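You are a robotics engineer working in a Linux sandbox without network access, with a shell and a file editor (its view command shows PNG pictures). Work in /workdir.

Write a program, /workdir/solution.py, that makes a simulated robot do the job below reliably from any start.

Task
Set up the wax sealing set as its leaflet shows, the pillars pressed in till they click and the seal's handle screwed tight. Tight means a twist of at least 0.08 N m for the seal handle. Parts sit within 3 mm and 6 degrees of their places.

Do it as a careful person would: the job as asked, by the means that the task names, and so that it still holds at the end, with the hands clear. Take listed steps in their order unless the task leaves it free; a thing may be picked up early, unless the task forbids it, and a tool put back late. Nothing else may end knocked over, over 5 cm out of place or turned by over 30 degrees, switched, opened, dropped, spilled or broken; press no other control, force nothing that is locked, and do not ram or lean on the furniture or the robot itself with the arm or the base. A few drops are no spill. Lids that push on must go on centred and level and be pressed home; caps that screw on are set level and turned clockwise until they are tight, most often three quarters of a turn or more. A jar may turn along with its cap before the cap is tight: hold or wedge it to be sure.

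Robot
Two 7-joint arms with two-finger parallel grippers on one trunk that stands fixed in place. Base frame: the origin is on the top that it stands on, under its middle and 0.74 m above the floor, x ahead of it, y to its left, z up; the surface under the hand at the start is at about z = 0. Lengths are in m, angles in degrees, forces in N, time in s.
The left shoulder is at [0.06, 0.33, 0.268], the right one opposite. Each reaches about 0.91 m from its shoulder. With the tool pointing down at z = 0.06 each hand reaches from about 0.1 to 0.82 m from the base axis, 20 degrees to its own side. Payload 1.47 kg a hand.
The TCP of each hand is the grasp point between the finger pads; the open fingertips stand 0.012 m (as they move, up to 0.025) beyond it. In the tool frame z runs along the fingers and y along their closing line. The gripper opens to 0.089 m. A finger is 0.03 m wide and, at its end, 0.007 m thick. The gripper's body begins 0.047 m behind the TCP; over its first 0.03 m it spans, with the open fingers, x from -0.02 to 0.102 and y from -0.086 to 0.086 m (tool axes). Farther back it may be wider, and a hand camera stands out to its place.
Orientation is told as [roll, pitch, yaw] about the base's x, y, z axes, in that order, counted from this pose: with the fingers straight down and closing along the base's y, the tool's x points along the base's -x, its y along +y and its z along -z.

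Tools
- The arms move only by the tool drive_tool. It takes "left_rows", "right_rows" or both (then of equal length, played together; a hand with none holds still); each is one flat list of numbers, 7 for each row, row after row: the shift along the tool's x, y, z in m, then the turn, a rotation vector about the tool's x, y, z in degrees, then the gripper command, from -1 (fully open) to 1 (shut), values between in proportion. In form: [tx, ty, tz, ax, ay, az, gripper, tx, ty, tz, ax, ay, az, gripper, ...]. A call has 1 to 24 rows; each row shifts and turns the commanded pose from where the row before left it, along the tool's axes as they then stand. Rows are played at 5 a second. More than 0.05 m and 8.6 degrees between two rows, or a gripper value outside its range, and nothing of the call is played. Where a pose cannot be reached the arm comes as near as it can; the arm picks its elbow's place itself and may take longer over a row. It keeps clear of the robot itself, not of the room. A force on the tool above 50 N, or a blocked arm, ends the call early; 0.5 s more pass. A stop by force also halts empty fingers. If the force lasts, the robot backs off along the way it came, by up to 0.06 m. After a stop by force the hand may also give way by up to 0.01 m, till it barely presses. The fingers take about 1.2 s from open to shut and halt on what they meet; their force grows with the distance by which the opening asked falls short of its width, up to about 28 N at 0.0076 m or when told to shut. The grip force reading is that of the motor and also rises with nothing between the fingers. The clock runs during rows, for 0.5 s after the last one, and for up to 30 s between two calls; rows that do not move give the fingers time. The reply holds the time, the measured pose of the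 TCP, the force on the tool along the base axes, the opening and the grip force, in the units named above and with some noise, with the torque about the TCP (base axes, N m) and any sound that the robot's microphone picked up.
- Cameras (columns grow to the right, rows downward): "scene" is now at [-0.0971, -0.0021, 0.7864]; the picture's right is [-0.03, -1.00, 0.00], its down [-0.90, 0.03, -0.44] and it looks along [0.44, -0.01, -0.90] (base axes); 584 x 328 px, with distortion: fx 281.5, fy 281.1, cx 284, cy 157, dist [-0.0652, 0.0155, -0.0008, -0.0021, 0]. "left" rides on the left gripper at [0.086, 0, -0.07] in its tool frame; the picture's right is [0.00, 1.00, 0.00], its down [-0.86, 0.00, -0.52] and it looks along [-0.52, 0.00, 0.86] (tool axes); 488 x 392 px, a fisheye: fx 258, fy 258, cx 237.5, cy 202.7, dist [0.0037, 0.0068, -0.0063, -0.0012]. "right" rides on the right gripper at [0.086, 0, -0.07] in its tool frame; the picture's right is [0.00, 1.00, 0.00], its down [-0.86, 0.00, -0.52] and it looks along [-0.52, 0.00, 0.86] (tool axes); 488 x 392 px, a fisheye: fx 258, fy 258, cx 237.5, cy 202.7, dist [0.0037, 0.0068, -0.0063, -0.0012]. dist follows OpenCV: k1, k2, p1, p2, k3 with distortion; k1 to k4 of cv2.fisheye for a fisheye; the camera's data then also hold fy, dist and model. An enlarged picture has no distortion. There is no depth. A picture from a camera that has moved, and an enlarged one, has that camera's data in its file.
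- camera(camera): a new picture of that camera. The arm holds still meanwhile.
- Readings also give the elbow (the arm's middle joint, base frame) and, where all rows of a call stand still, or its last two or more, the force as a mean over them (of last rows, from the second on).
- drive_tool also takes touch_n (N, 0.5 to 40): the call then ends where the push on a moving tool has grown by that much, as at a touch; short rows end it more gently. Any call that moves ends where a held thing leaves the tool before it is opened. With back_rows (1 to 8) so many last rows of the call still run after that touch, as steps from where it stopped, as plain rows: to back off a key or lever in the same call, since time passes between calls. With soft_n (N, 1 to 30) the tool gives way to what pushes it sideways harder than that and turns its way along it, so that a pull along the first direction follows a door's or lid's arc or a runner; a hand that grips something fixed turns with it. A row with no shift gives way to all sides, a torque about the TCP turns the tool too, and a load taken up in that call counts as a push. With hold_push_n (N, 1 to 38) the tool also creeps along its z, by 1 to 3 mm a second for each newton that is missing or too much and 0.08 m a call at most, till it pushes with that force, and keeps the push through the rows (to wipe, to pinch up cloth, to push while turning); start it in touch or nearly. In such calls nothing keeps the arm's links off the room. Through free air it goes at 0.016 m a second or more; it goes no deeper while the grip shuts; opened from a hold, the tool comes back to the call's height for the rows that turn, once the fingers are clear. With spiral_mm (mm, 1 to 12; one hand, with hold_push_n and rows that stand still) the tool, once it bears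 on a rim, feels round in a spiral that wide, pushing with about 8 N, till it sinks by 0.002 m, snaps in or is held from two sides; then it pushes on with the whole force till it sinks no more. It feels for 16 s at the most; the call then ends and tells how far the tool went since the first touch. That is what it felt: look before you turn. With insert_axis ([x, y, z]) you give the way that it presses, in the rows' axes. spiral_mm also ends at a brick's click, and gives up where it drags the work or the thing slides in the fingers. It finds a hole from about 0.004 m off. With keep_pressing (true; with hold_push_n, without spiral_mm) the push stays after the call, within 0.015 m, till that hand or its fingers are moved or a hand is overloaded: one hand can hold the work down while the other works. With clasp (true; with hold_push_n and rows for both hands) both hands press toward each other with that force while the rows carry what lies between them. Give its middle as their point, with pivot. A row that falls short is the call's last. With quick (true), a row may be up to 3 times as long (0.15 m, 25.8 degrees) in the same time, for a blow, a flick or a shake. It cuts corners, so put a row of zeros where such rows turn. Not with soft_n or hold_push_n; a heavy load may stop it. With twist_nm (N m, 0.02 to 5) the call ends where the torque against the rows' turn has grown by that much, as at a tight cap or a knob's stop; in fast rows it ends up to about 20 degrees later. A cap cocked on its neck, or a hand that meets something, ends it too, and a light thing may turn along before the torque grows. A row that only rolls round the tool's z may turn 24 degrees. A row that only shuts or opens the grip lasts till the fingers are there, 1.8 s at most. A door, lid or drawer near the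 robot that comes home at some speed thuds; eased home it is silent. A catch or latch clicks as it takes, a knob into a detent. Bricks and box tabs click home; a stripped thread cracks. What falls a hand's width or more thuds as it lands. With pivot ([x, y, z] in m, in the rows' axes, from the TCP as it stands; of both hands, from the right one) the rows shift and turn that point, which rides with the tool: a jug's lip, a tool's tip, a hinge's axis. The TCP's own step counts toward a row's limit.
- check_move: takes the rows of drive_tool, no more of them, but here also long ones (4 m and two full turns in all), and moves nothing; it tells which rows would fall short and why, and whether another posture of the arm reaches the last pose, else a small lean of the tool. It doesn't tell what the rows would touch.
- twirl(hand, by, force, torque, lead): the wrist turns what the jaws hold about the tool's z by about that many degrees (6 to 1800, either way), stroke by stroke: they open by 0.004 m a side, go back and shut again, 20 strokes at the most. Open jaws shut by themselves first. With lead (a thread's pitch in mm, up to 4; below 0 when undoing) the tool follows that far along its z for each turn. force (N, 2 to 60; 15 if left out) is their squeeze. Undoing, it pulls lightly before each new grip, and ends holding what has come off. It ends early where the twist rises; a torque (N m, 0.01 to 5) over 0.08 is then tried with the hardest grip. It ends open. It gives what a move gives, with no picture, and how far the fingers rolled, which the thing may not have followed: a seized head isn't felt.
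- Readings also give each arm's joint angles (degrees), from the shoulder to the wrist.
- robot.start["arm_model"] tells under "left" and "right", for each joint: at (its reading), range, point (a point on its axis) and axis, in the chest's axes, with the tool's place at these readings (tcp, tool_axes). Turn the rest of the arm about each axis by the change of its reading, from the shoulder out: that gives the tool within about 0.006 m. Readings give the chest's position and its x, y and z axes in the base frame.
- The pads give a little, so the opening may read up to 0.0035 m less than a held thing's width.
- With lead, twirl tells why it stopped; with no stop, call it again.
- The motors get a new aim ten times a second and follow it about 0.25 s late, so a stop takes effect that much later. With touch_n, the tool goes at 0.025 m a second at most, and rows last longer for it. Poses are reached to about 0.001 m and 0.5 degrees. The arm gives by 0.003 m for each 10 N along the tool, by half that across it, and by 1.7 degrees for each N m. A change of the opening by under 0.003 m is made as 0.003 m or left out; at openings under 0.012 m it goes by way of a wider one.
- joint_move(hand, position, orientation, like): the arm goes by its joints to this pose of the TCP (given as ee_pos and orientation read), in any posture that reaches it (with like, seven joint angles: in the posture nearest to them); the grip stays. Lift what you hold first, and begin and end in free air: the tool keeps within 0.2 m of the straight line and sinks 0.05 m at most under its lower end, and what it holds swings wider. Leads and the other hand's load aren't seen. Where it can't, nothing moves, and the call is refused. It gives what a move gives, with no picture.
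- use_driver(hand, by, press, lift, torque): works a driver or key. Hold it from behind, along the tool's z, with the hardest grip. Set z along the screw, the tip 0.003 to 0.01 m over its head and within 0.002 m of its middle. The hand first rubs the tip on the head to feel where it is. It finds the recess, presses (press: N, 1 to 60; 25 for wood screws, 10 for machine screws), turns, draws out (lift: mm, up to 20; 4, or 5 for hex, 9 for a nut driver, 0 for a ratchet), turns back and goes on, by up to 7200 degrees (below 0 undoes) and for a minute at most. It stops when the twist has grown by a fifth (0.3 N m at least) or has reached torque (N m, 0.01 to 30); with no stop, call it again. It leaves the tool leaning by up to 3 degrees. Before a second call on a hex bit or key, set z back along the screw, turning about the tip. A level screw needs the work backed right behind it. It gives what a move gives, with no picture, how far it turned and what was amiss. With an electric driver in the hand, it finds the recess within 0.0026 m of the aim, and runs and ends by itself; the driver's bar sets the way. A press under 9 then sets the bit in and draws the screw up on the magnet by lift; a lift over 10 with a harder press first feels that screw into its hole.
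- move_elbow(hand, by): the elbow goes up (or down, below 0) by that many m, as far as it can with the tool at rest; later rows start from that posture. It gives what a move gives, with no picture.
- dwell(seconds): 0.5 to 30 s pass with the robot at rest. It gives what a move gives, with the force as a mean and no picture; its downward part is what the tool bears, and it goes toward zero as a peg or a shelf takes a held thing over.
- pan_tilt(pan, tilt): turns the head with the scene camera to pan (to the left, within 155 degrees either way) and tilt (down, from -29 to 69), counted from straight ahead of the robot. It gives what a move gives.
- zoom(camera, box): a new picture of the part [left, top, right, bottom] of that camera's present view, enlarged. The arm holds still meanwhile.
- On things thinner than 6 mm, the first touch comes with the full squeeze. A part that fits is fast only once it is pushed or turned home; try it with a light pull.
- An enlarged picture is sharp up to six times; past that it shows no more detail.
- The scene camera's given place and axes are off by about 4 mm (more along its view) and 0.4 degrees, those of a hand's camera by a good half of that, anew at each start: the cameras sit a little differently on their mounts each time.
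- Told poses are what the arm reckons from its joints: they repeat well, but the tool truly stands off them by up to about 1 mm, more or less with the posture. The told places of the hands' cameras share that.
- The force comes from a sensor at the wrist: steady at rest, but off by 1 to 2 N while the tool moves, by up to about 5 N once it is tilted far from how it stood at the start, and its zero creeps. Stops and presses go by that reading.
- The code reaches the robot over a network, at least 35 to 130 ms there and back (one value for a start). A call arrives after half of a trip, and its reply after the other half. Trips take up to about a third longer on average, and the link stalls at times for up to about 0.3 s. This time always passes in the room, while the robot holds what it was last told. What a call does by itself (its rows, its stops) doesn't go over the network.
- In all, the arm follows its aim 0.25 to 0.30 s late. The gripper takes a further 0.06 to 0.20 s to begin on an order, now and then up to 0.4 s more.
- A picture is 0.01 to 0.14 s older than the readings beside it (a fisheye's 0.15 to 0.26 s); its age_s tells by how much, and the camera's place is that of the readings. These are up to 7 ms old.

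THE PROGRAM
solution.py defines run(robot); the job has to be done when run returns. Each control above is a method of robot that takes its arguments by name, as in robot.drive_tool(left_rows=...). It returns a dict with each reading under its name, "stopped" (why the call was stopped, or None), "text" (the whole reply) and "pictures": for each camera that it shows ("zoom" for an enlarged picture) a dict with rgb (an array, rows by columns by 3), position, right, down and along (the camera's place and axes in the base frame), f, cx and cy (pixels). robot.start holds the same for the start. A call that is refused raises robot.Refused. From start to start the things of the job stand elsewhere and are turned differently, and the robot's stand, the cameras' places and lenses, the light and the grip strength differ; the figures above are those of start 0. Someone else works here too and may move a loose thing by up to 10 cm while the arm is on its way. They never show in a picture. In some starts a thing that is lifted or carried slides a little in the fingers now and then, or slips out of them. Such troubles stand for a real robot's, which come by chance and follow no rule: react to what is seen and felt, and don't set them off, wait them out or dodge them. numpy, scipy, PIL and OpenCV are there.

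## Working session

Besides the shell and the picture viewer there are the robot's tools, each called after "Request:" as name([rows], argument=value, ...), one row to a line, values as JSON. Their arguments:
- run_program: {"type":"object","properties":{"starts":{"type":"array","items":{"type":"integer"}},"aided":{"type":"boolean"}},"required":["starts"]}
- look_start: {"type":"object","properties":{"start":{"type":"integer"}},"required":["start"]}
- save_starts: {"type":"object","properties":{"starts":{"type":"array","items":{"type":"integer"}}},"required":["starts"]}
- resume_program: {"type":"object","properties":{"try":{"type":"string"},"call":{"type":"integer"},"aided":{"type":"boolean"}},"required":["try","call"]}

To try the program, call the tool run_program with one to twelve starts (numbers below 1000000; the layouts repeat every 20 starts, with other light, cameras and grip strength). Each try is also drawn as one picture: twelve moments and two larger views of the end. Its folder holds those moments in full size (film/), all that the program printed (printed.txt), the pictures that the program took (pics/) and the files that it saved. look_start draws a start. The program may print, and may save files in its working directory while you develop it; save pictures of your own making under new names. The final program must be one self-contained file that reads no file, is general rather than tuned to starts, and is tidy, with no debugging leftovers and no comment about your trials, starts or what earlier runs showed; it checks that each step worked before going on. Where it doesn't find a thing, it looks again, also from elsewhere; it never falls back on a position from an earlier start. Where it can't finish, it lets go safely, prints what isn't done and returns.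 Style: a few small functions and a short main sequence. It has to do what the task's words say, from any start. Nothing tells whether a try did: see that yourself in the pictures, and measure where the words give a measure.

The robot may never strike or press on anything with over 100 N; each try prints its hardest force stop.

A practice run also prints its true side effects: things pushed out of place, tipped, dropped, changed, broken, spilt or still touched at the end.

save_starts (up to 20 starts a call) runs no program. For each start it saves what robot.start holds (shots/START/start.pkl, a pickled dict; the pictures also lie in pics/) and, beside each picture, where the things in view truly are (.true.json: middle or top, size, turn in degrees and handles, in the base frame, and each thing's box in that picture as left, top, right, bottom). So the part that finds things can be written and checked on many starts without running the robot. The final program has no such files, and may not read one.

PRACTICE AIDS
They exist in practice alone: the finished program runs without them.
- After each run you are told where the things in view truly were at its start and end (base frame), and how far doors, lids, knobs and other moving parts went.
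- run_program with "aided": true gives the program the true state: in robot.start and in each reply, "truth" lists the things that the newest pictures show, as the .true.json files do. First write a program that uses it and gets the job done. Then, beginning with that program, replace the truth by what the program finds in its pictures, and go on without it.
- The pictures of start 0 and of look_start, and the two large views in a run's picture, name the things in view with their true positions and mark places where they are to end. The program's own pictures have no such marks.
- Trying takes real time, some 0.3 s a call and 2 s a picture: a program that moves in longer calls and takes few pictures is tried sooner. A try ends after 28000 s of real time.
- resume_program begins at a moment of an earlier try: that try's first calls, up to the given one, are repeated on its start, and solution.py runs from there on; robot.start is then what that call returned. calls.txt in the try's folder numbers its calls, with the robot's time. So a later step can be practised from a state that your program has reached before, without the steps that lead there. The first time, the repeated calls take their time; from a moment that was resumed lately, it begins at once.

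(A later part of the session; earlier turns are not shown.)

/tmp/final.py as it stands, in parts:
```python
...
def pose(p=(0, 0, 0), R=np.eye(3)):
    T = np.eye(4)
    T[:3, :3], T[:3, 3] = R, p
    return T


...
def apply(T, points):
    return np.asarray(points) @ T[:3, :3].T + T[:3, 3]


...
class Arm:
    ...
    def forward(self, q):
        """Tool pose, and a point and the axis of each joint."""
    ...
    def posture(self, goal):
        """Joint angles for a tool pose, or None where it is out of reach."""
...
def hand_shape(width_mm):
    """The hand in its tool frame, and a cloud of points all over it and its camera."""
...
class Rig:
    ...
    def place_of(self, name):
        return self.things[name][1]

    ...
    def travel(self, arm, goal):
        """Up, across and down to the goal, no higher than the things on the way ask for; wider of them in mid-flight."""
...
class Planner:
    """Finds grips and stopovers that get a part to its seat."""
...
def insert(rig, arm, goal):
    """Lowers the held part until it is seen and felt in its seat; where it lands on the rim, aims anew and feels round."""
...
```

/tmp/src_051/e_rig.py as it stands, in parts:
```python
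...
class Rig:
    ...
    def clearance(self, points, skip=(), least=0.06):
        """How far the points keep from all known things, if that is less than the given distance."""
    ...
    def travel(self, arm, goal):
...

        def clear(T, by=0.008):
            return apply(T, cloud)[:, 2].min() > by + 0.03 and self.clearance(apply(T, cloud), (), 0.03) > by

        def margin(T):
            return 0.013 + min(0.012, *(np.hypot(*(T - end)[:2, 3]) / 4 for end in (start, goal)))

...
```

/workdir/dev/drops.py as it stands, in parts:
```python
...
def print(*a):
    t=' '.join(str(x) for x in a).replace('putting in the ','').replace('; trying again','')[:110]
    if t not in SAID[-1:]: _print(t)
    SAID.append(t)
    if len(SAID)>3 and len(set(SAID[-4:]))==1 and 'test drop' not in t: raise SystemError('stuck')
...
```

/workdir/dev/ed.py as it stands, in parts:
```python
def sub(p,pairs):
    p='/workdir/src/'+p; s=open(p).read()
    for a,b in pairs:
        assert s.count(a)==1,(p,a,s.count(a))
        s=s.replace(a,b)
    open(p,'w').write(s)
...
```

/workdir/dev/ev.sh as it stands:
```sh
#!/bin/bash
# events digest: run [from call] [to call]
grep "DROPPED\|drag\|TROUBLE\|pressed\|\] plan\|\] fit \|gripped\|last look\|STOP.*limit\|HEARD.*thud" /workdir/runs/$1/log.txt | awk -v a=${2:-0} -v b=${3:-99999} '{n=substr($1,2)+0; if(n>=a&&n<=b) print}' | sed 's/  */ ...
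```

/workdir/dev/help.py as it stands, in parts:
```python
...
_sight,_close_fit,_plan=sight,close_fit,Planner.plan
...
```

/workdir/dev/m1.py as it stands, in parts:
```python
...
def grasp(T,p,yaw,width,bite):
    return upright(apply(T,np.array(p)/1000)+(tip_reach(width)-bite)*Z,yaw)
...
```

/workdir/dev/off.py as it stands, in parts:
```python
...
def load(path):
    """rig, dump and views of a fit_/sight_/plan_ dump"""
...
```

```bash
cd /workdir && cat src/g_job.py src/h_main.py
```

```text
# ---------------------------------------------------------------- planning a move

STEEPEST = 61
RELEASE = 0.009
# How deep the fingers bite and with which sides of their pads, how much wider than the part they open,
# and what room they keep from other things.
ROOMY = (0.01, 0.007, 0.005, 0.003), (), (0.018, 0.01), 0.0008
TIGHT = (0.005, 0.003, 0.0015), (0, -1, 1), (0.01, 0.006), 0.0008
GRAZING = (0.003, 0.0015), (0, -1, 1), (0.005,), -0.0025


@dataclass
class Move:
    arm: Arm
    grasp: np.ndarray             # the tool's pose in the part's frame
    width: float
    gap: float                    # how much wider the fingers open
    goal: np.ndarray = None       # the part's pose at the end
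    final: bool = True


def grasps(part, ends, bites, sides):
    """Tool poses in the part's frame, each with the width to grip and how poor a hold it gives. The pinch lies by
    the bite within the pad's end, and within the side that is lower at one of the ends of the move, or a given one."""
    for rank, (point, width, rolls) in enumerate(part.pinches):
        frames = [spin(Z, yaw) @ roll @ DOWN for roll in rolls for yaw in range(0, 360, min(part.step, 180))]
        frames = (np.array(frames)[:, None] @ [spin(Y, lean) for lean in np.arange(-180, 180, 7.5)]).reshape(-1, 3, 3)
        for R in frames[np.sort(np.unique(frames.round(3) + 0.0, axis=0, return_index=True)[1])]:
            slopes, _, downs = np.transpose([T[2, :3] @ R for T in ends])
            if -downs.max() > np.cos(np.radians(STEEPEST)):
                for (order, side), bite in product(enumerate(dict.fromkeys([*np.clip(2 * slopes, -1, 1).round(1), *sides])), bites):
                    offset = (0.0155 - max(bite, 0.004)) * side, 0, bite - tip_reach(width)
                    yield pose(point + R @ offset, R), width, 2 * rank + 2 * order + 0.012 / bite + 5 * (point[0] * R[0, 0] > 0) + 6 * (width > 0.08)


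def free_spots(rig, part):
    """Points on the board with room around them for the part and the fingers, the handiest first."""
    reach = 0.085 if part in (LADLE, STOVE) else 0.06

    def cost(point):
        free = rig.clearance(around(point + 0.01 * Z, reach / 2), [part.name, "board", "table"]) + reach / 2
        near = min(np.hypot(*(point - arm.points[0])[:2]) for arm in rig.arms)
        return 30 * max(0, reach - free) + 4 * max(0, 0.3 - near) + abs(point[0] - 0.29) + 0.3 * abs(point[1])

    chosen = []
    for point in sorted(apply(rig.place_of("board"), box(range(-270, 271, 15), range(-90, 91, 15), (8,))), key=cost):
        if len(chosen) < 6 and all(np.linalg.norm(point - earlier) > 0.05 for earlier in chosen):
            chosen.append(point)
    return chosen


class Planner:
    """Finds grips and stopovers that get a part to its seat."""

    def __init__(self, rig, part):
        self.rig, self.part, self.known, self.spots = rig, part, {}, free_spots(rig, part)
        self.bites, self.sides, self.gaps, self.room = ROOMY
        self.screens = [rig.things[other.name] for other in rig.placed]

    def fits(self, arm, tool, width, gap):
        """Whether the hand has room at this pose, shut or opened by the gap, and on its way back, and the arm gets there."""
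        def has_room():
            shut, opened = (hand_shape(round(1000 * min(opening, OPEN))) for opening in (width, width + gap))
            back = [tool @ pose(-depth * Z) for depth in (0.02, 0.04)]
            ways = [(opened, tool), (shut, tool)] + [(opened, T) for T in (*back, shifted(back[1], 0.05 * Z))]
            return (apply(tool, shut.cloud)[:, 2].min() > self.room
                    and all(self.rig.room(hand, T, [self.part.name]) > self.room for hand, T in ways))

        def gets_there():
            return all(self.rig.reaches(arm, T) for T in (tool, tool @ pose(-0.04 * Z), shifted(tool, 0.09 * Z)))

        place = (tool.round(3) + 0.0).tobytes()
        region = (tool[:3] * (30, 30, 30, 60)).round().astype(int).tobytes()
        for key, test in (((place, width, gap, self.room), has_room), ((region, arm), gets_there)):
                self.known[key] = test()
            if not self.known[key]:
                return False
        return True

    def drawback(self, goal, tool):
        """A part is best laid across the robot's front, with the hand's camera beyond it and seeing it."""
        blind = hidden(apply(goal, [self.part.shape.middle]), (tool @ LENS)[:3, 3], self.screens)[0]
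        return 3 * abs(goal[0, 2]) - tool[0, 0] + 2 * blind

    def transfers(self, T, goals, final):
        """Ways for one hand to take the part from T to one of the goals, which lie the same way up; the handiest first."""
        options, ends = [], (T, goals[0])
        strain = {arm: 8 * sum(arm.strain(end[:3, 3]) for end in ends) for arm in self.rig.arms}
        tools = {arm: T[:3, :3].T @ arm.tool[:3, 0] for arm in self.rig.arms}
        for grasp, width, flaw in grasps(self.part, ends, self.bites, self.sides):
            leans = np.degrees(np.arccos(np.clip([-end[2] @ grasp[:, 2] for end in ends], -1, 1)))
            for arm in self.rig.arms if leans[1] < self.part.lean + 1 or not final else ():
                effort = leans @ leans / 400 + strain[arm] - tools[arm] @ grasp[:3, 0] / 3
                options.append((flaw + effort + 15 * self.rig.missed.count(width), arm, grasp, width))
        for _, arm, grasp, width in sorted(options, key=lambda option: option[0]):
            if self.fits(arm, T @ grasp, width, self.gaps[-1]):
                gap = next(gap for gap in self.gaps if self.fits(arm, T @ grasp, width, gap))
                for goal in sorted(goals, key=lambda goal: self.drawback(goal, goal @ grasp)):
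                    if self.fits(arm, goal @ grasp, width, RELEASE):
                        yield Move(arm, grasp, width, gap, goal, final)

    def stopovers(self, T):
        """For each tilt and free spot, the poses in which the part can be set down there; one that stands
        on its head can be tipped to any side."""
        shape, sides = self.part.shape, range(0, 360, 45 if self.part.step == 15 and T[2, 2] < -0.99 else 360)
        for point, R in product(self.spots, [spin(Y, tilt) @ spin(Z, side) for tilt in self.part.tilts for side in sides]):
            centred = pose(-(R @ shape.middle) * (1, 1, 0) - (shape.corners @ R[2]).min() * Z, R)
            poses = [pose(point, spin(Z, a)) @ centred for a in range(0, 360, 30)]
            poses = [T for T in poses if self.rig.clearance(apply(T, shape.points), [self.part.name, "board"]) > 0.004]
            yield from [poses] if poses else []

    def first_move(self, T, stops):
        """The first move of a way from T to the seat by so many stopovers, at which the part may land a little off."""
        part = self.part
        if not stops:
            home = self.rig.place_of(FOOT.name) @ part.seat
            return next(self.transfers(T, [home @ turn(Z, a) for a in range(0, 360, part.step)], True), None)
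        for goals in self.stopovers(T):
            for move in islice(self.transfers(T, goals, False), 3):
                landings = [pose(move.goal[:3, 3] + (0.003 * s, 0.003 * s, 0), spin(Z, 4 * s) @ move.goal[:3, :3]) for s in (1, -1)]
                if all(self.first_move(landing, stops - 1) for landing in landings):
                    return move
        return None

    def plan(self):
        for (self.bites, self.sides, self.gaps, self.room), stops in product((ROOMY, TIGHT, GRAZING), range(3)):
            move = self.first_move(self.rig.place_of(self.part.name), stops)
            if move:
                return move
        return None


# ---------------------------------------------------------------- handling

def grip(rig, part, move):
    """Takes hold of the part, after a last look from just above it."""
    arm, grasp, T, arm.span = move.arm, move.grasp, rig.place_of(part.name), move.width
    rig.park(rig.other(arm))
    arm.jaws(move.width + move.gap)
    rig.travel(arm, T @ grasp @ pose(-0.04 * Z))
    view = rig.picture(arm.side, around(apply(T, part.shape.middle), part.shape.radius + 0.01), part.name)
    seen, score = best_fit(part.shape, [view], [T], np.array([0.002, 0.002, 0, 0, 0, 0]), 8,
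                           lambda near: 20 * np.linalg.norm((near - T)[:3, 3]), doubt=(0.002, 0.002, 1e-5, 0.01, 0.01, 0.3), reach=0.003)
    note('last look', mm(inverse(T) @ seen), round(score, 2), round(showing(part.shape, [view], seen), 2))
    if score < 0.25 * showing(part.shape, [view], seen):
        rig.aim = None
        raise Trouble(f"the {part.name} is no longer where it was")
    tool = seen @ grasp
    arm.slide(tool @ pose(-0.03 * Z), within=0.0005)
    if not arm.creep(tool, 5, 0.002) or np.linalg.norm((arm.tool - tool)[:3, 3]) < 0.007:
        arm.jaws(0)
    say(arm, 'gripped')
    if not arm.holds():
        rig.missed.append(move.width)
        arm.withdraw(move.width + move.gap)
        raise Trouble(f"the fingers missed the {part.name}")
    hold = inverse(arm.tool) @ seen
    squared = swing(hold[:3, :3] @ grasp[:3, 1], Y) @ hold[:3, :3]
    pinch = apply(grasp, 0.018 * Z)
    arm.load, arm.source = (part, pose(apply(hold, pinch) * (1, 0, 1) - squared @ pinch, squared)), arm.tool
    del rig.things[part.name]


def lift(rig, arm):
    """Raises a part that was just taken, and draws it out from under whatever overhangs it."""
    part, hold = arm.load
    arm.slide(shifted(arm.tool, (0.006 + part.entry) * Z), step=0.005, within=0.003)
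    cloud = apply(arm.tool, np.vstack([apply(hold, part.shape.points[::5]), arm.shape.cloud]))
    column = np.vstack([cloud + rise * Z for rise in np.arange(0, 0.08, 0.006)])
    for way in np.vstack([0 * Z, lathe((12, 0), (25, 0), (40, 0), sides=12)]):
        if rig.clearance(column + way) > 0.002 * bool(way.any()):
            note('lift', (1000 * way).round())
            return arm.slide(shifted(arm.tool, way), step=0.005, within=0.003)


def let_go(rig, arm):
    part, hold = arm.load
    rig.things[part.name], arm.load = (part.shape, arm.tool @ hold), None
    arm.withdraw(arm.span + RELEASE)


def sight(rig, arm):
    """Where the held part is, by all three cameras, each set right by how it sees what takes the part."""
    part, hold = arm.load
    if not arm.holds():
        raise Trouble(f"the {part.name} slipped out of the fingers")
    base = STOVE if part is LADLE else FOOT
    close = around(apply(arm.tool @ hold, part.shape.middle), part.shape.radius + 0.01)
    both = np.vstack([close, apply(rig.place_of(base.name), base.shape.corners)])
    wide, *others = (rig.picture(camera, both, part.name) for camera in (arm.side, rig.other(arm).side, "scene"))
    own, others = rig.picture(arm.side, close, part.name), [view for view in others if rig.anchor(view, base.name) > 0.3]
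    if not others:
        raise Trouble(f"the {base.name} is no longer where it was")
    rig.anchor(wide, base.name)
    hand, own.camera, views = wide.camera @ inverse(own.camera) @ arm.tool, wide.camera, [own, *others]
    T = hand @ hold
    seen, score = best_fit(part.shape, views, [shifted(T, d * Z) for d in (0, -0.004, 0.004, -0.008)],
                           penalty=lambda slid: 8 * abs(slid[2, 3] - T[2, 3]), doubt=(0.002, 0.001, 0.003, 0.5, 3, 0.5),
                           axes=swing(hand[:3, 2], -Z) @ hand[:3, :3])
    note('sight', mm(inverse(arm.tool) @ hand), mm(inverse(T) @ seen), deg(inverse(T) @ seen), len(views), round(score, 2), round(showing(part.shape, views, seen), 2))
    if score <= 0.33 * showing(part.shape, views, seen):
        raise Trouble(f"the {part.name} has shifted in the fingers")
    arm.load = part, inverse(hand) @ seen
    return seen


def insert(rig, arm, goal):
    """Lowers the held part until it is seen and felt in its seat; where it lands on the rim, aims anew and feels round."""
    part, felt = arm.load[0], np.inf
    for attempt in range(5):
        seen = sight(rig, arm)
        tool, error = goal @ inverse(seen) @ arm.tool, (seen - goal)[:3, 3]
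        note('error', (1000 * error).round(1))
        if rig.fast or min(error[2], (error[2] + felt) / 2) < 0.002 and np.hypot(*error[:2]) < 0.005:
            return
        arm.slide(shifted(arm.tool, max(0, part.entry + 0.003 - error[2]) * Z), within=0.002)
        arm.slide(shifted(tool, (part.entry + 0.003) * Z), within=0.0003)
        arm.creep(shifted(tool, -0.003 * (part is not LADLE) * Z), 3 if part is LADLE else 6)
        note('touch', (1000 * (arm.tool - tool)[:3, 3]).round(1), arm.read('wrist_force'))
        if attempt and part is not LADLE and arm.holds() and (arm.tool - tool)[2, 3] > 0.002:
            rig.doubted = True
            arm.rest(5, hold_push_n=8, spiral_mm=3, insert_axis=(-arm.tool[2, :3]).tolist())
            note('spiral', (1000 * (arm.tool - tool)[:3, 3]).round(1), str(rig.last['stopped'])[:70])
        felt = abs((arm.tool - tool)[2, 3])
    raise Trouble(f"the {part.name} does not go in")


def from_above(rig, part, point, opening, yaws=range(0, 360, 30)):
    """An arm and a pose with the fingers straight down at the point."""
    for arm in rig.by_ease(point):
        for tool in sorted((upright(point, yaw) for yaw in yaws), key=lambda T: -arm.tool[:3, 0] @ T[:3, 0]):
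            if rig.reaches(arm, tool) and rig.room(hand_shape(opening), tool, [part.name]) > 0.001:
                return arm, tool
    rig.shunned.clear()
    raise Trouble(f"no hand gets over the {part.name}")


def touch(rig, arm, tool, beyond):
    """Sets the shut fingertips on what lies under them at this pose, or by so much lower."""
    rig.park(rig.other(arm))
    arm.jaws(0)
    rig.travel(arm, shifted(tool, 0.015 * Z))
    arm.slide(shifted(tool, 0.004 * Z), within=0.0005)
    if not arm.creep(shifted(tool, -beyond * Z), 3):
        raise Trouble("the fingertips met nothing")


def drag(rig, part):
    """Draws a part that is hemmed in a little toward free room, under the shut fingertips."""
    T, middle = rig.place_of(part.name), rig.place_of("board")[:3, 3]
    point, points = apply(T, part.pinches[0][0]), apply(T, part.shape.points) + 0.002 * Z

    def gain(way):
        free = rig.clearance(points + way, [part.name, "table", "board"], 0.025)
        return free + 3 * rig.clearance(points + way, [part.name], 0) + 0.2 * way @ unit(middle - point)

    rig.shunned, rig.missed = [], []
    way = max(lathe((15, 0), (25, 0), sides=12), key=gain)
    rise = (points - point)[np.hypot(*(points - point).T[:2]) < 0.022, 2].max()
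    yaws = np.degrees(np.arctan2(way[1], way[0])) + np.array([0, 180, 30, 150, -30, -150, 90, -90])
    arm, tool = from_above(rig, part, point + 0.003 * unit(way) + (rise + tip_reach(0)) * Z, 0, yaws)
    note('drag', arm.side, mm(tool), (1000 * way).round(), rise)
    touch(rig, arm, tool, rise + 0.002)
    arm.play(line(arm.tool, shifted(arm.tool, way), 0.002), hold_push_n=3)
    say(arm, 'dragged')
    arm.withdraw(0)
    rig.things[part.name] = part.shape, shifted(T, way)


def carry(rig, part):
    """Takes the part to its seat, or a step towards it."""
    move = Planner(rig, part).plan() if len(rig.missed) < 2 else None
    if not move:
        return drag(rig, part)
    note('plan', move.arm.side, move.final, mm(move.grasp), deg(move.grasp @ pose(R=DOWN)), move.width, move.gap, mm(move.goal))
    arm = move.arm
    grip(rig, part, move)
    lift(rig, arm)
    rig.fast, tool = False, move.goal @ inverse(arm.load[1])
    rig.travel(arm, shifted(tool, (0.012 + part.entry * move.final) * Z))
    if move.final:
        insert(rig, arm, move.goal)
    else:
        arm.creep(shifted(tool, -0.004 * Z), 3)
    if part is KNOB and move.final:
        screw(rig, arm)
    let_go(rig, arm)


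def recover(rig, arm):
    """After a mishap: puts back what the hand still holds, or notes where it fell, and gets clear."""
    if arm.load and arm.holds():
        with suppress(Trouble):
            rig.travel(arm, shifted(arm.source, 0.025 * Z))
        arm.creep(arm.source if np.linalg.norm((arm.tool - arm.source)[:2, 3]) < 0.01 else shifted(arm.tool, -arm.tool[2, 3] * Z), 3)
        let_go(rig, arm)
    elif arm.load:
        (part, hold), arm.load = arm.load, None
        rig.things[part.name] = part.shape, pose((arm.tool @ hold)[:3, 3] * (1, 1, 0)) @ part.rests[-1]
    rig.park(arm)


# ---------------------------------------------------------------- fastening

def press(rig, part):
    """Pushes a pillar down with shut fingers until it clicks. The arm gives sideways under load, which would
    cock the pillar, so each step also takes that drift back."""
    arm, tool = from_above(rig, part, apply(rig.place_of(part.name), (0.062 + tip_reach(0)) * Z), 0)
    touch(rig, arm, tool, 0.004)
    start, zero, steps = arm.tool, arm.read("wrist_force")[2], []
    while not rig.fast and arm.read("wrist_force")[2] - zero < 42 and len(steps) < 40:
        steps.append((start - arm.tool)[:3, 3] * (1, 1, 0) - 0.0015 * Z)
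        if arm.play([shifted(arm.tool, steps[-1])] * 3)["stopped"]:
            steps = []
            break
    note('pressed', len(steps), arm.read('wrist_force'), mm(inverse(start) @ arm.tool), rig.fast)
    arm.drive(line(arm.tool, shifted(arm.tool, 0.015 * Z - sum(steps)), 0.005))
    if not rig.fast:
        rig.aim, rig.things[part.name] = None, (part.shape, rig.place_of(part.name) @ part.shape.over)
        raise Trouble(f"{part.name} does not click with this end down")


def screw(rig, arm):
    """Turns the handle on until the twist rises, and then tries it once more."""
    stops = 0
    for _ in range(5):
        reply = rig.call("twirl", hand=arm.side, by=90 if stops else 900, force=20, torque=0.14, lead=1000 * PITCH)
        note('twirl', reply['stopped'], reply.get('fingers rolled'), reply.get('strokes'), arm.read('ee_pos'), arm.read('wrist_force'))
        arm.grip = 1 - 2 * float(arm.read("grip_width")) / OPEN
        stops = stops + 1 if "twist" in (reply["stopped"] or "") else 0
        if stops == 2:
            rig.fast = True
            return


def fasten(rig, part):
    """Presses or screws a seated part home where it needs that; tells whether it is done."""
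    if part in PILLARS and not rig.fast:
        press(rig, part)
    if part is KNOB and not (rig.fast and off_seat(rig, part)[2, 3] < 0.0017 - THREAD):
        T, rig.fast = rig.place_of(part.name), False
        point, width, _ = part.pinches[0]
        arm, tool = from_above(rig, part, apply(T, point) + (tip_reach(width) - 0.01) * Z, 40)
        grip(rig, part, Move(arm, inverse(T) @ tool, width, 0.04 - width))
        screw(rig, arm)
        let_go(rig, arm)
        return False
    return True


# ---------------------------------------------------------------- the job

def in_place(rig, part):
    """Looks whether the part sits in its seat; where it seems just off, measures it once more against the slate."""
    for again in (False, True):
        rig.doubted |= again
        if rig.doubted:
            locate(rig, FOOT)
            rig.doubted = False
        locate(rig, part, anchored=again)
        if seated(rig, part) or np.linalg.norm(off_seat(rig, part)[:3, 3]) > 0.015:
            break
    note('==', part.name, 'seat', mm(off_seat(rig, part)), deg(off_seat(rig, part)), seated(rig, part))
    return seated(rig, part)


def persist(rig, step, what):
    """Repeats a step, getting clear after each mishap, until it tells that it is done."""
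    rig.shunned, rig.missed, rig.fast = [], [], False
    for _ in range(16):
        try:
            if step():
                return
        except Trouble as trouble:
            print(f"{what}: {trouble}; trying again")
            note('TROUBLE', what, trouble)
            rig.doubted = True
            rig.shunned += [rig.aim, (rig.aim[0], rig.aim[0].tool)] if rig.aim else []
            for arm in rig.arms:
                with suppress(Trouble):
                    recover(rig, arm)
    raise Trouble(f"{what} did not work out")


def install(rig, part):
    """Puts a part in and fastens it, once its support is in place; one that was done before only has to be still there."""
    support = {LADLE: STOVE, KNOB: SEAL}.get(part)

    def step():
        if in_place(rig, part):
            return part in rig.placed or fasten(rig, part)
        rig.placed.discard(part)
        if support and not in_place(rig, support):
            return install(rig, support)
        return carry(rig, part)

    checkpoint(rig, part.name)
    persist(rig, step, f"putting in the {part.name}")
    rig.placed.add(part)


def run(robot):
    rig = Rig(robot)
    try:
        persist(rig, lambda: get_bearings(rig), "finding the set")
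        for stage in ((CANDLE, *PILLARS), (CANDLE, STOVE, LADLE, SEAL, KNOB), (LADLE, KNOB)):
            for part in stage:
                install(rig, part)
            rig.doubted = True
        print("The set stands as its leaflet shows.")
    except Exception as trouble:
        print(f"Gave up: {trouble}. Not done:", ", ".join(part.name for part in PARTS if part not in rig.placed) or "the last check")
    for arm in rig.arms:
        with suppress(Trouble):
            recover(rig, arm)
```

```bash
cd /workdir && dev/ev.sh 051_start52 380 470 2>/dev/null | cut -c1-220 | head -80; ls runs/051_start52 | head -80
```

```text
[392] fit stove plate [224.3 -74.8 76.3] 0.0 0.81
[403] fit spoon [303.8 -233.4 15.1] 0.0 0.58
[412] fit stove plate [224.2 -74.8 76.2] 0.0 0.8
[412] plan left True [70.8 0. 28.2] [0. -15. 0.] 0.012 0.018 [223.9 -74.7 73.9]
[416] last look [-0.6 -0.1 -0.] 0.59 1.0
[419] gripped [0.3034, -0.3041, 0.0427] w 0.0127 F [0.4, -0.8, 0.3]
[441] fit spoon [224.2 -75.3 73.7] 0.0 0.91
[449] fit die [234.6 -388.5 8.3] 42.6 0.62
[449] plan right True [0.5 -0. 31.8] [-11.8 0. 179.6] 0.024 0.018 [298.2 -128.9 24.1]
[450] TROUBLE die no free way for the right hand to [0.249 -0.431 0.064]
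[458] fit slate foot [251.1 -94.5 8.4] 0.0 0.83
[467] fit die [234.5 -388. 7.6] 44.6 0.59
[467] TROUBLE die no hand gets over the die
calls.txt
ck_141.pkl
ck_220.pkl
ck_276.pkl
ck_335.pkl
ck_344.pkl
ck_392.pkl
ck_40.pkl
ck_441.pkl
ck_77.pkl
film
film.png
fit_121.pkl
fit_125.pkl
fit_147.pkl
fit_158.pkl
fit_202.pkl
fit_206.pkl
fit_230.pkl
fit_263.pkl
fit_285.pkl
fit_317.pkl
fit_340.pkl
fit_344.pkl
fit_355.pkl
fit_392.pkl
fit_403.pkl
fit_412.pkl
fit_441.pkl
fit_449.pkl
fit_458.pkl
fit_46.pkl
fit_467.pkl
fit_476.pkl
fit_484.pkl
fit_496.pkl
fit_504.pkl
fit_513.pkl
fit_523.pkl
fit_532.pkl
fit_540.pkl
fit_547.pkl
fit_555.pkl
fit_565.pkl
fit_576.pkl
fit_584.pkl
fit_594.pkl
fit_604.pkl
fit_616.pkl
fit_623.pkl
fit_632.pkl
fit_641.pkl
fit_654.pkl
fit_663.pkl
fit_673.pkl
fit_682.pkl
fit_690.pkl
fit_697.pkl
fit_705.pkl
fit_715.pkl
fit_723.pkl
fit_730.pkl
fit_77.pkl
fit_81.pkl
log.txt
pics
plan_158.pkl
plan_230.pkl
plan_285.pkl
plan_355.pkl
plan_412.pkl
plan_449.pkl
plan_46.pkl
plan_467.pkl
plan_484.pkl
plan_504.pkl
plan_523.pkl
plan_540.pkl
plan_555.pkl
plan_576.pkl
```

```bash
cd /workdir && cat dev/u5.py; cat dev/t10.py; cat src/a_geom.py | head -60
```

```text
import sys; sys.path.insert(0,'/workdir/dev')
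from off import *
np.set_printoptions(suppress=True,linewidth=200,precision=3)
for f in sys.argv[1:]:
    g,D,vs,part=load('/workdir/runs/'+f); g.shunned=[]; remember(g,part,g.place_of(part.name)); t0=time.time(); P=Planner(g,part); T=g.place_of(part.name)
    try:
        m=S._plan(P)
        if m is None: print(f,"no plan",round(time.time()-t0)); continue
        print(f,part.name,round(angle(T[:3,2],Z)),m.arm.side,m.final,mm(m.grasp),'lean',round(angle(-Z,(T@m.grasp)[:3,2])),round(angle(-Z,(m.goal@m.grasp)[:3,2])),m.width,m.gap,P.room,mm(m.goal),round(angle(m.goal[:3,2],Z)),round(time.time()-t0))
    except Trouble as e: print(f,e,round(time.time()-t0))
import sys; sys.path.insert(0,'/workdir/dev')
from off import *
class Fake:
    def __init__(s,n): s.start=pickle.load(open(f'/workdir/shots/{n}/start.pkl','rb'))
NAMES={'tea light':'tea light','stove plate':'stove plate','spoon':'melting spoon','die':'seal die','handle':'seal handle'}
def world(s):
    g=Rig(Fake(s)); b,l,f=tr(s,'board')[0],tr(s,'leaflet')[0],tr(s,'slate')[0]
    B=pose((*b['centre'][:2],0),spin(Z,b['yaw']))
    g.things.update(board=(BOARD,B),holders=(HOLDERS,B),leaflet=(LEAFLET,pose((*l['centre'][:2],0),spin(Z,l['yaw']))@pose((0,-0.1,0))))
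    g.things[FOOT.name]=SLATE,pose((*f['centre'][:2],0.008),spin(Z,f['yaw']))
    return g
def settle(g,part,c,R):
    T=pose(np.array(c)-R@part.shape.middle,R)
    return T
def candidates(g,part,t):
    """poses that agree with the told yaw and tilt, the one that penetrates least first"""
    out=[]
    for a in range(0,360,10):
        for b in range(0,360,10):
            R=spin(Z,a)@spin(Y,t['tilt'])@spin(Z,b)
            if t['tilt'] and abs((np.degrees(np.arctan2(R[1,0],R[0,0]))-t['yaw']+180)%360-180)>6: continue
            if not t['tilt']: R=spin(Z,t['yaw'])
            T=settle(g,part,t['centre'],R); P=apply(T,part.shape.points[::3])
            lo,hi=t['foot_top_z']; size=np.array(t['size'])
            ext=np.abs(R[2])@size/2
            out.append((-min(g.clearance(P,[k for k in g.things if k not in('table','board')]),0)+0.3*abs(ext-(hi-lo)/2),T))
            if not t['tilt']: return [T]
    return [T for _,T in sorted(out,key=lambda o:o[0])]
def fill(g,s):
    for p in PARTS:
        t=tr(s,'pillar')[PILLARS.index(p)] if p in PILLARS else (tr(s,NAMES[p.name]) or [None])[0]
        if t is None: print(s,'no truth',p.name); continue
        remember(g,p,candidates(g,p,t)[0])
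def chain_(g,p):
    out=[]
    for k in range(4):
        t0=time.time()
        try: m=Planner(g,p).plan()
        except Trouble: m=None
        if m is None: out.append("FAIL"); break
        T=g.place_of(p.name)
        k,q=min(enumerate(p.pinches),key=lambda kq:np.linalg.norm(kq[1][0]-apply(m.grasp,0.018*Z))); bite=round(1000*((m.grasp[:3,3]-q[0])@m.grasp[:3,2]+tip_reach(m.width)),1)
        out.append(f"{m.arm.side[0]}{angle((T@m.grasp)[:3,2],-Z):.0f}/{angle((m.goal@m.grasp)[:3,2],-Z):.0f}b{bite:g}"+(f'g{1000*m.gap:.0f}' if m.gap<.018 else '')+(f'p{k}' if k else '')+(f'({time.time()-t0:.0f}s)' if time.time()-t0>2 else ''))
        remember(g,p,m.goal)
        if m.final: break
    remember(g,p,g.place_of(FOOT.name)@p.seat); g.placed.add(p)
    return '' if len(out)==1 and re.match(r'.0/0b(10|5|3)$',out[0]) else '>'.join(out)
if __name__=='__main__':
  for s in map(int,sys.argv[1:]):
    g=world(s); fill(g,s)
    print(s,' '.join(n+':'+c for n,c in [(p.name[:2],chain_(g,p)) for p in PARTS if p.name in g.things] if c),flush=True)
"""Sets up the wax sealing set in the order of its leaflet: tea light, pillars, stove plate, spoon, die, handle.

Each thing is found by its colours and measured by fitting its shape to the edges in enlarged pictures.
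A part is gripped, turned over on the board if need be, lowered into its seat by sight and touch, fastened,
and looked at again; a step that went wrong is taken anew from what the cameras then show.
"""
import re
from contextlib import suppress
from dataclasses import dataclass
from functools import cache, partial
from itertools import chain, islice, product

import cv2
import numpy as np
from scipy.spatial import ConvexHull
from scipy.spatial.transform import Rotation

X, Y, Z = np.eye(3)
DOWN = np.diag([-1.0, 1.0, -1.0])
RANDOM = np.random.default_rng(0)


class Trouble(Exception):
    """A step did not work out."""


# ---------------------------------------------------------------- geometry

def unit(v):
    return v / max(np.linalg.norm(v), 1e-12)


def spin(axis, degrees):
    return cv2.Rodrigues(unit(np.asarray(axis, float)) * np.radians(degrees))[0]


def pose(p=(0, 0, 0), R=np.eye(3)):
    T = np.eye(4)
    T[:3, :3], T[:3, 3] = R, p
    return T


def turn(axis, degrees):
    return pose(R=spin(axis, degrees))


def inverse(T):
    return pose(-T[:3, :3].T @ T[:3, 3], T[:3, :3].T)


def apply(T, points):
    return np.asarray(points) @ T[:3, :3].T + T[:3, 3]


def shifted(T, by):
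    return pose(T[:3, 3] + by, T[:3, :3])


def rotvec(R):
    return Rotation.from_matrix(R).as_rotvec()
```

```bash
cd /workdir && python3 - <<'E'
import sys; sys.path.insert(0,'dev')
from ed import *
sub('e_rig.py',[('''        def clear(T, by=0.008):
            return apply(T, cloud)[:, 2].min() > by + 0.03 and self.clearance(apply(T, cloud), (), 0.03) > by
''','''        def clear(T, by=0.008):
            points = apply(T, cloud)
            return (points[:, 2].min() > by + 0.03 and self.clearance(points, ["wall"], 0.03) > by
                    and self.clearance(points, (), 0) > -0.003)
''')])
E
dev/build.sh dev/none.py; cat dev/help.py | head -120
```

```text
import pickle, time
def save(pic,name): pickle.dump(pic,open(name+'.pkl','wb'))
def mm(T): return (T[:3,3]*1000).round(1)
def deg(T): return np.degrees(rotvec(T[:3,:3])).round(1)
LOG=[]; CALLS=[0]
def note(*a): open('log.txt','a').write(f'[{CALLS[0]}] '+' '.join(str(x) for x in a)+'\n')
def truth(rig,name): return [t for t in rig.robot.start['truth'] if t['name']==name]
_call=Rig.call
def call(self,name,**o):
    CALLS[0]+=1
    r=_call(self,name,**o)
    h=re.findall(r'^heard: .*',r['text'],re.M)
    if h: note('HEARD',h,name)
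    if r.get('stopped') and 'changed by as much' not in r['stopped']: note('STOP',name,r['stopped'][:200])
    return r
Rig.call=call
SHAPES={k:v for k,v in globals().items() if isinstance(v,Shape)}
def checkpoint(g,tag):
    names={id(v):k for k,v in SHAPES.items()}
    pickle.dump(dict(things={k:(names[id(s)],T) for k,(s,T) in g.things.items()},mounts=g.mounts,tints=g.tints,head=g.head,fast=g.fast,placed=[p.name for p in g.placed],start=g.robot.start,
        arms=[(a.grip,a.load and (a.load[0].name,a.load[1])) for a in g.arms],calls=CALLS[0]),open(f'ck_{CALLS[0]}.pkl','wb'))
    note('CHECKPOINT',tag,g.last['time_s'],'cpu',round(time.process_time()))
def restore(robot,path):
    D=pickle.load(open(path,'rb')); now=robot.start; robot.start=D['start']; g=Rig(robot); g.last=now if 'left_ee_pos' in now else robot.dwell(seconds=0.5)
    g.things={k:(SHAPES[s],T) for k,(s,T) in D['things'].items()}; g.mounts,g.tints,g.head,g.fast=D['mounts'],D['tints'],D['head'],D['fast']; CALLS[0]=D['calls']; g.placed={p for p in PARTS if p.name in D['placed']}
    for a,(grip,load) in zip(g.arms,D['arms']):
        a.grip=grip; a.load=load and (next(p for p in PARTS if p.name==load[0]),load[1])
    return g
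def say(arm,tag):
    L=arm.rig.last; h=arm.side
    note(' ',tag,L['time_s'],'z',L[h+'_ee_pos'],'w',L[h+'_grip_width'],'F',L[h+'_wrist_force'],'M',L[h+'_ft_torque'],(L['stopped'] or '')[:90])
_call2=Rig.call
def call2(self,name,**o):
    r=_call2(self,name,**o)
    if name not in ('zoom','camera','check_move'):
        side=o.get('hand') or ('left' if 'left_rows' in o else 'right')
        with open('trace.txt','a') as f:
            f.write(f"{CALLS[0]} {name} {side} n={len(o.get(side+'_rows',()))//7} {r.get(side+'_ee_pos')} {r.get(side+'_orientation')} q={r.get(side+'_joint angles')} w={r.get(side+'_grip_width')} F={r.get(side+'_wrist_force')} {o.get('position','')} {np.round(o.get('like',()))}\n")
            for l in r['text'].split('\n'):
                if not re.match(r'(time_s|left_|right_|chest|head pan|$)',l): f.write('      '+l[:400]+'\n')
    return r
Rig.call=call2
# dumps for offline work
import copy
_pic=Rig.picture; RAW=[]
_View=View.__init__
def View_init(self,picture,mount,tint,screens):
    _View(self,picture,mount,tint,screens); self.raw=(picture,mount,tint,[(shape_name(s),T) for s,T in screens])
def shape_name(s):
    for k,v in SHAPES.items():
        if v is s: return k
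    if len(s.pieces)==2: return s.pieces
    return int(round(2000*min(abs(s.pieces[3][1][:,1]))))
View.__init__=View_init
def state(g):
    return dict(things={k:(shape_name(s),T) for k,(s,T) in g.things.items()},mounts=g.mounts,tints=g.tints,head=g.head,last={k:v for k,v in g.last.items() if k!='pictures'},
        loads=[a.load and (a.load[0].name,a.load[1],a.span) for a in g.arms],shunned=[(a.side,T) for a,T in g.shunned],truth=TRUTH[0])
TRUTH=[None]
def picture2(self,*a,**k):
    v=_pic(self,*a,**k); RAW.append(v.raw); del RAW[:-6]; return v
Rig.picture=picture2
_call3=Rig.call
def call3(self,name,**o):
    r=_call3(self,name,**o)
    if name=='zoom' and 'truth' in r: TRUTH[0]=r['truth']
    return r
Rig.call=call3
DUMP=True
_sight,_close_fit,_plan=sight,close_fit,Planner.plan
def sight(rig,arm):
    st=state(rig); RAW.clear()
    try: return _sight(rig,arm)
    finally:
        if DUMP: pickle.dump(dict(st,truth=TRUTH[0],side=arm.side,raw=list(RAW),result=arm.load[1]),open(f'sight_{CALLS[0]}.pkl','wb'))
def close_fit(rig,part,views,T):
    r=_close_fit(rig,part,views,T)
    if DUMP: pickle.dump(dict(state(rig),part=part.name,raw=[v.raw for v in views],prior=T,result=r),open(f'fit_{CALLS[0]}.pkl','wb'))
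    return r
def plan2(self):
    t0=time.process_time()
    if DUMP: pickle.dump(dict(state(self.rig),part=self.part.name),open(f'plan_{CALLS[0]}.pkl','wb'))
    try: return _plan(self)
    finally:
        if time.process_time()-t0>5: note('plantime',round(time.process_time()-t0))
Planner.plan=plan2
```

```bash
cd /workdir && cat > /tmp/w1.py <<'E'
import sys; sys.path.insert(0,'/workdir/dev')
from off import *
np.set_printoptions(suppress=True,linewidth=200,precision=3)
g,D,vs,part=load('/workdir/runs/051_start52/plan_449.pkl')
m=S._plan(Planner(g,part)); T=g.place_of(part.name); arm=m.arm
goal=T@m.grasp@pose(-0.04*Z)
print(goal, g.place_of('wall')[:3,3], g.place_of('board')[:3,3])
print('wall', g.clearance(apply(goal,hand_shape(42).cloud),[k for k in g.things if k!='wall']), 'at grip', g.clearance(apply(T@m.grasp,hand_shape(42).cloud),[k for k in g.things if k!='wall']))
q=arm.posture(goal); print(q, arm.forward(q)[1])
calls=[]
arm.slide=lambda T,**k: calls.append(('slide',T[:3,3])); arm.sweep=lambda T,c: calls.append(('sweep',T[:3,3]))
g.travel(arm,goal); print(calls)
E
python3 /tmp/w1.py; grep -l -i "wall" runs/*/printed.txt | head
```

```text
[[ 0.266 -0.947 -0.178  0.249]
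 [-0.774 -0.32   0.547 -0.431]
 [-0.575 -0.007 -0.818  0.064]
 [ 0.     0.     0.     1.   ]] [-0.    -0.076 -0.   ] [ 0.242 -0.073  0.   ]
wall 0.012071504004335543 at grip 0.03393850085303518
[-43.643  -4.592   0.    154.236  17.781  63.237  14.831] [[ 0.06  -0.33   0.268]
 [ 0.06  -0.33   0.268]
 [ 0.043 -0.314  0.56 ]
 [ 0.081 -0.35   0.564]
 [ 0.255 -0.515  0.308]
 [ 0.255 -0.515  0.308]
 [ 0.275 -0.513  0.187]]
[('slide', array([ 0.288, -0.455,  0.118])), ('sweep', array([ 0.249, -0.431,  0.064])), ('slide', array([ 0.249, -0.431,  0.064]))]
```

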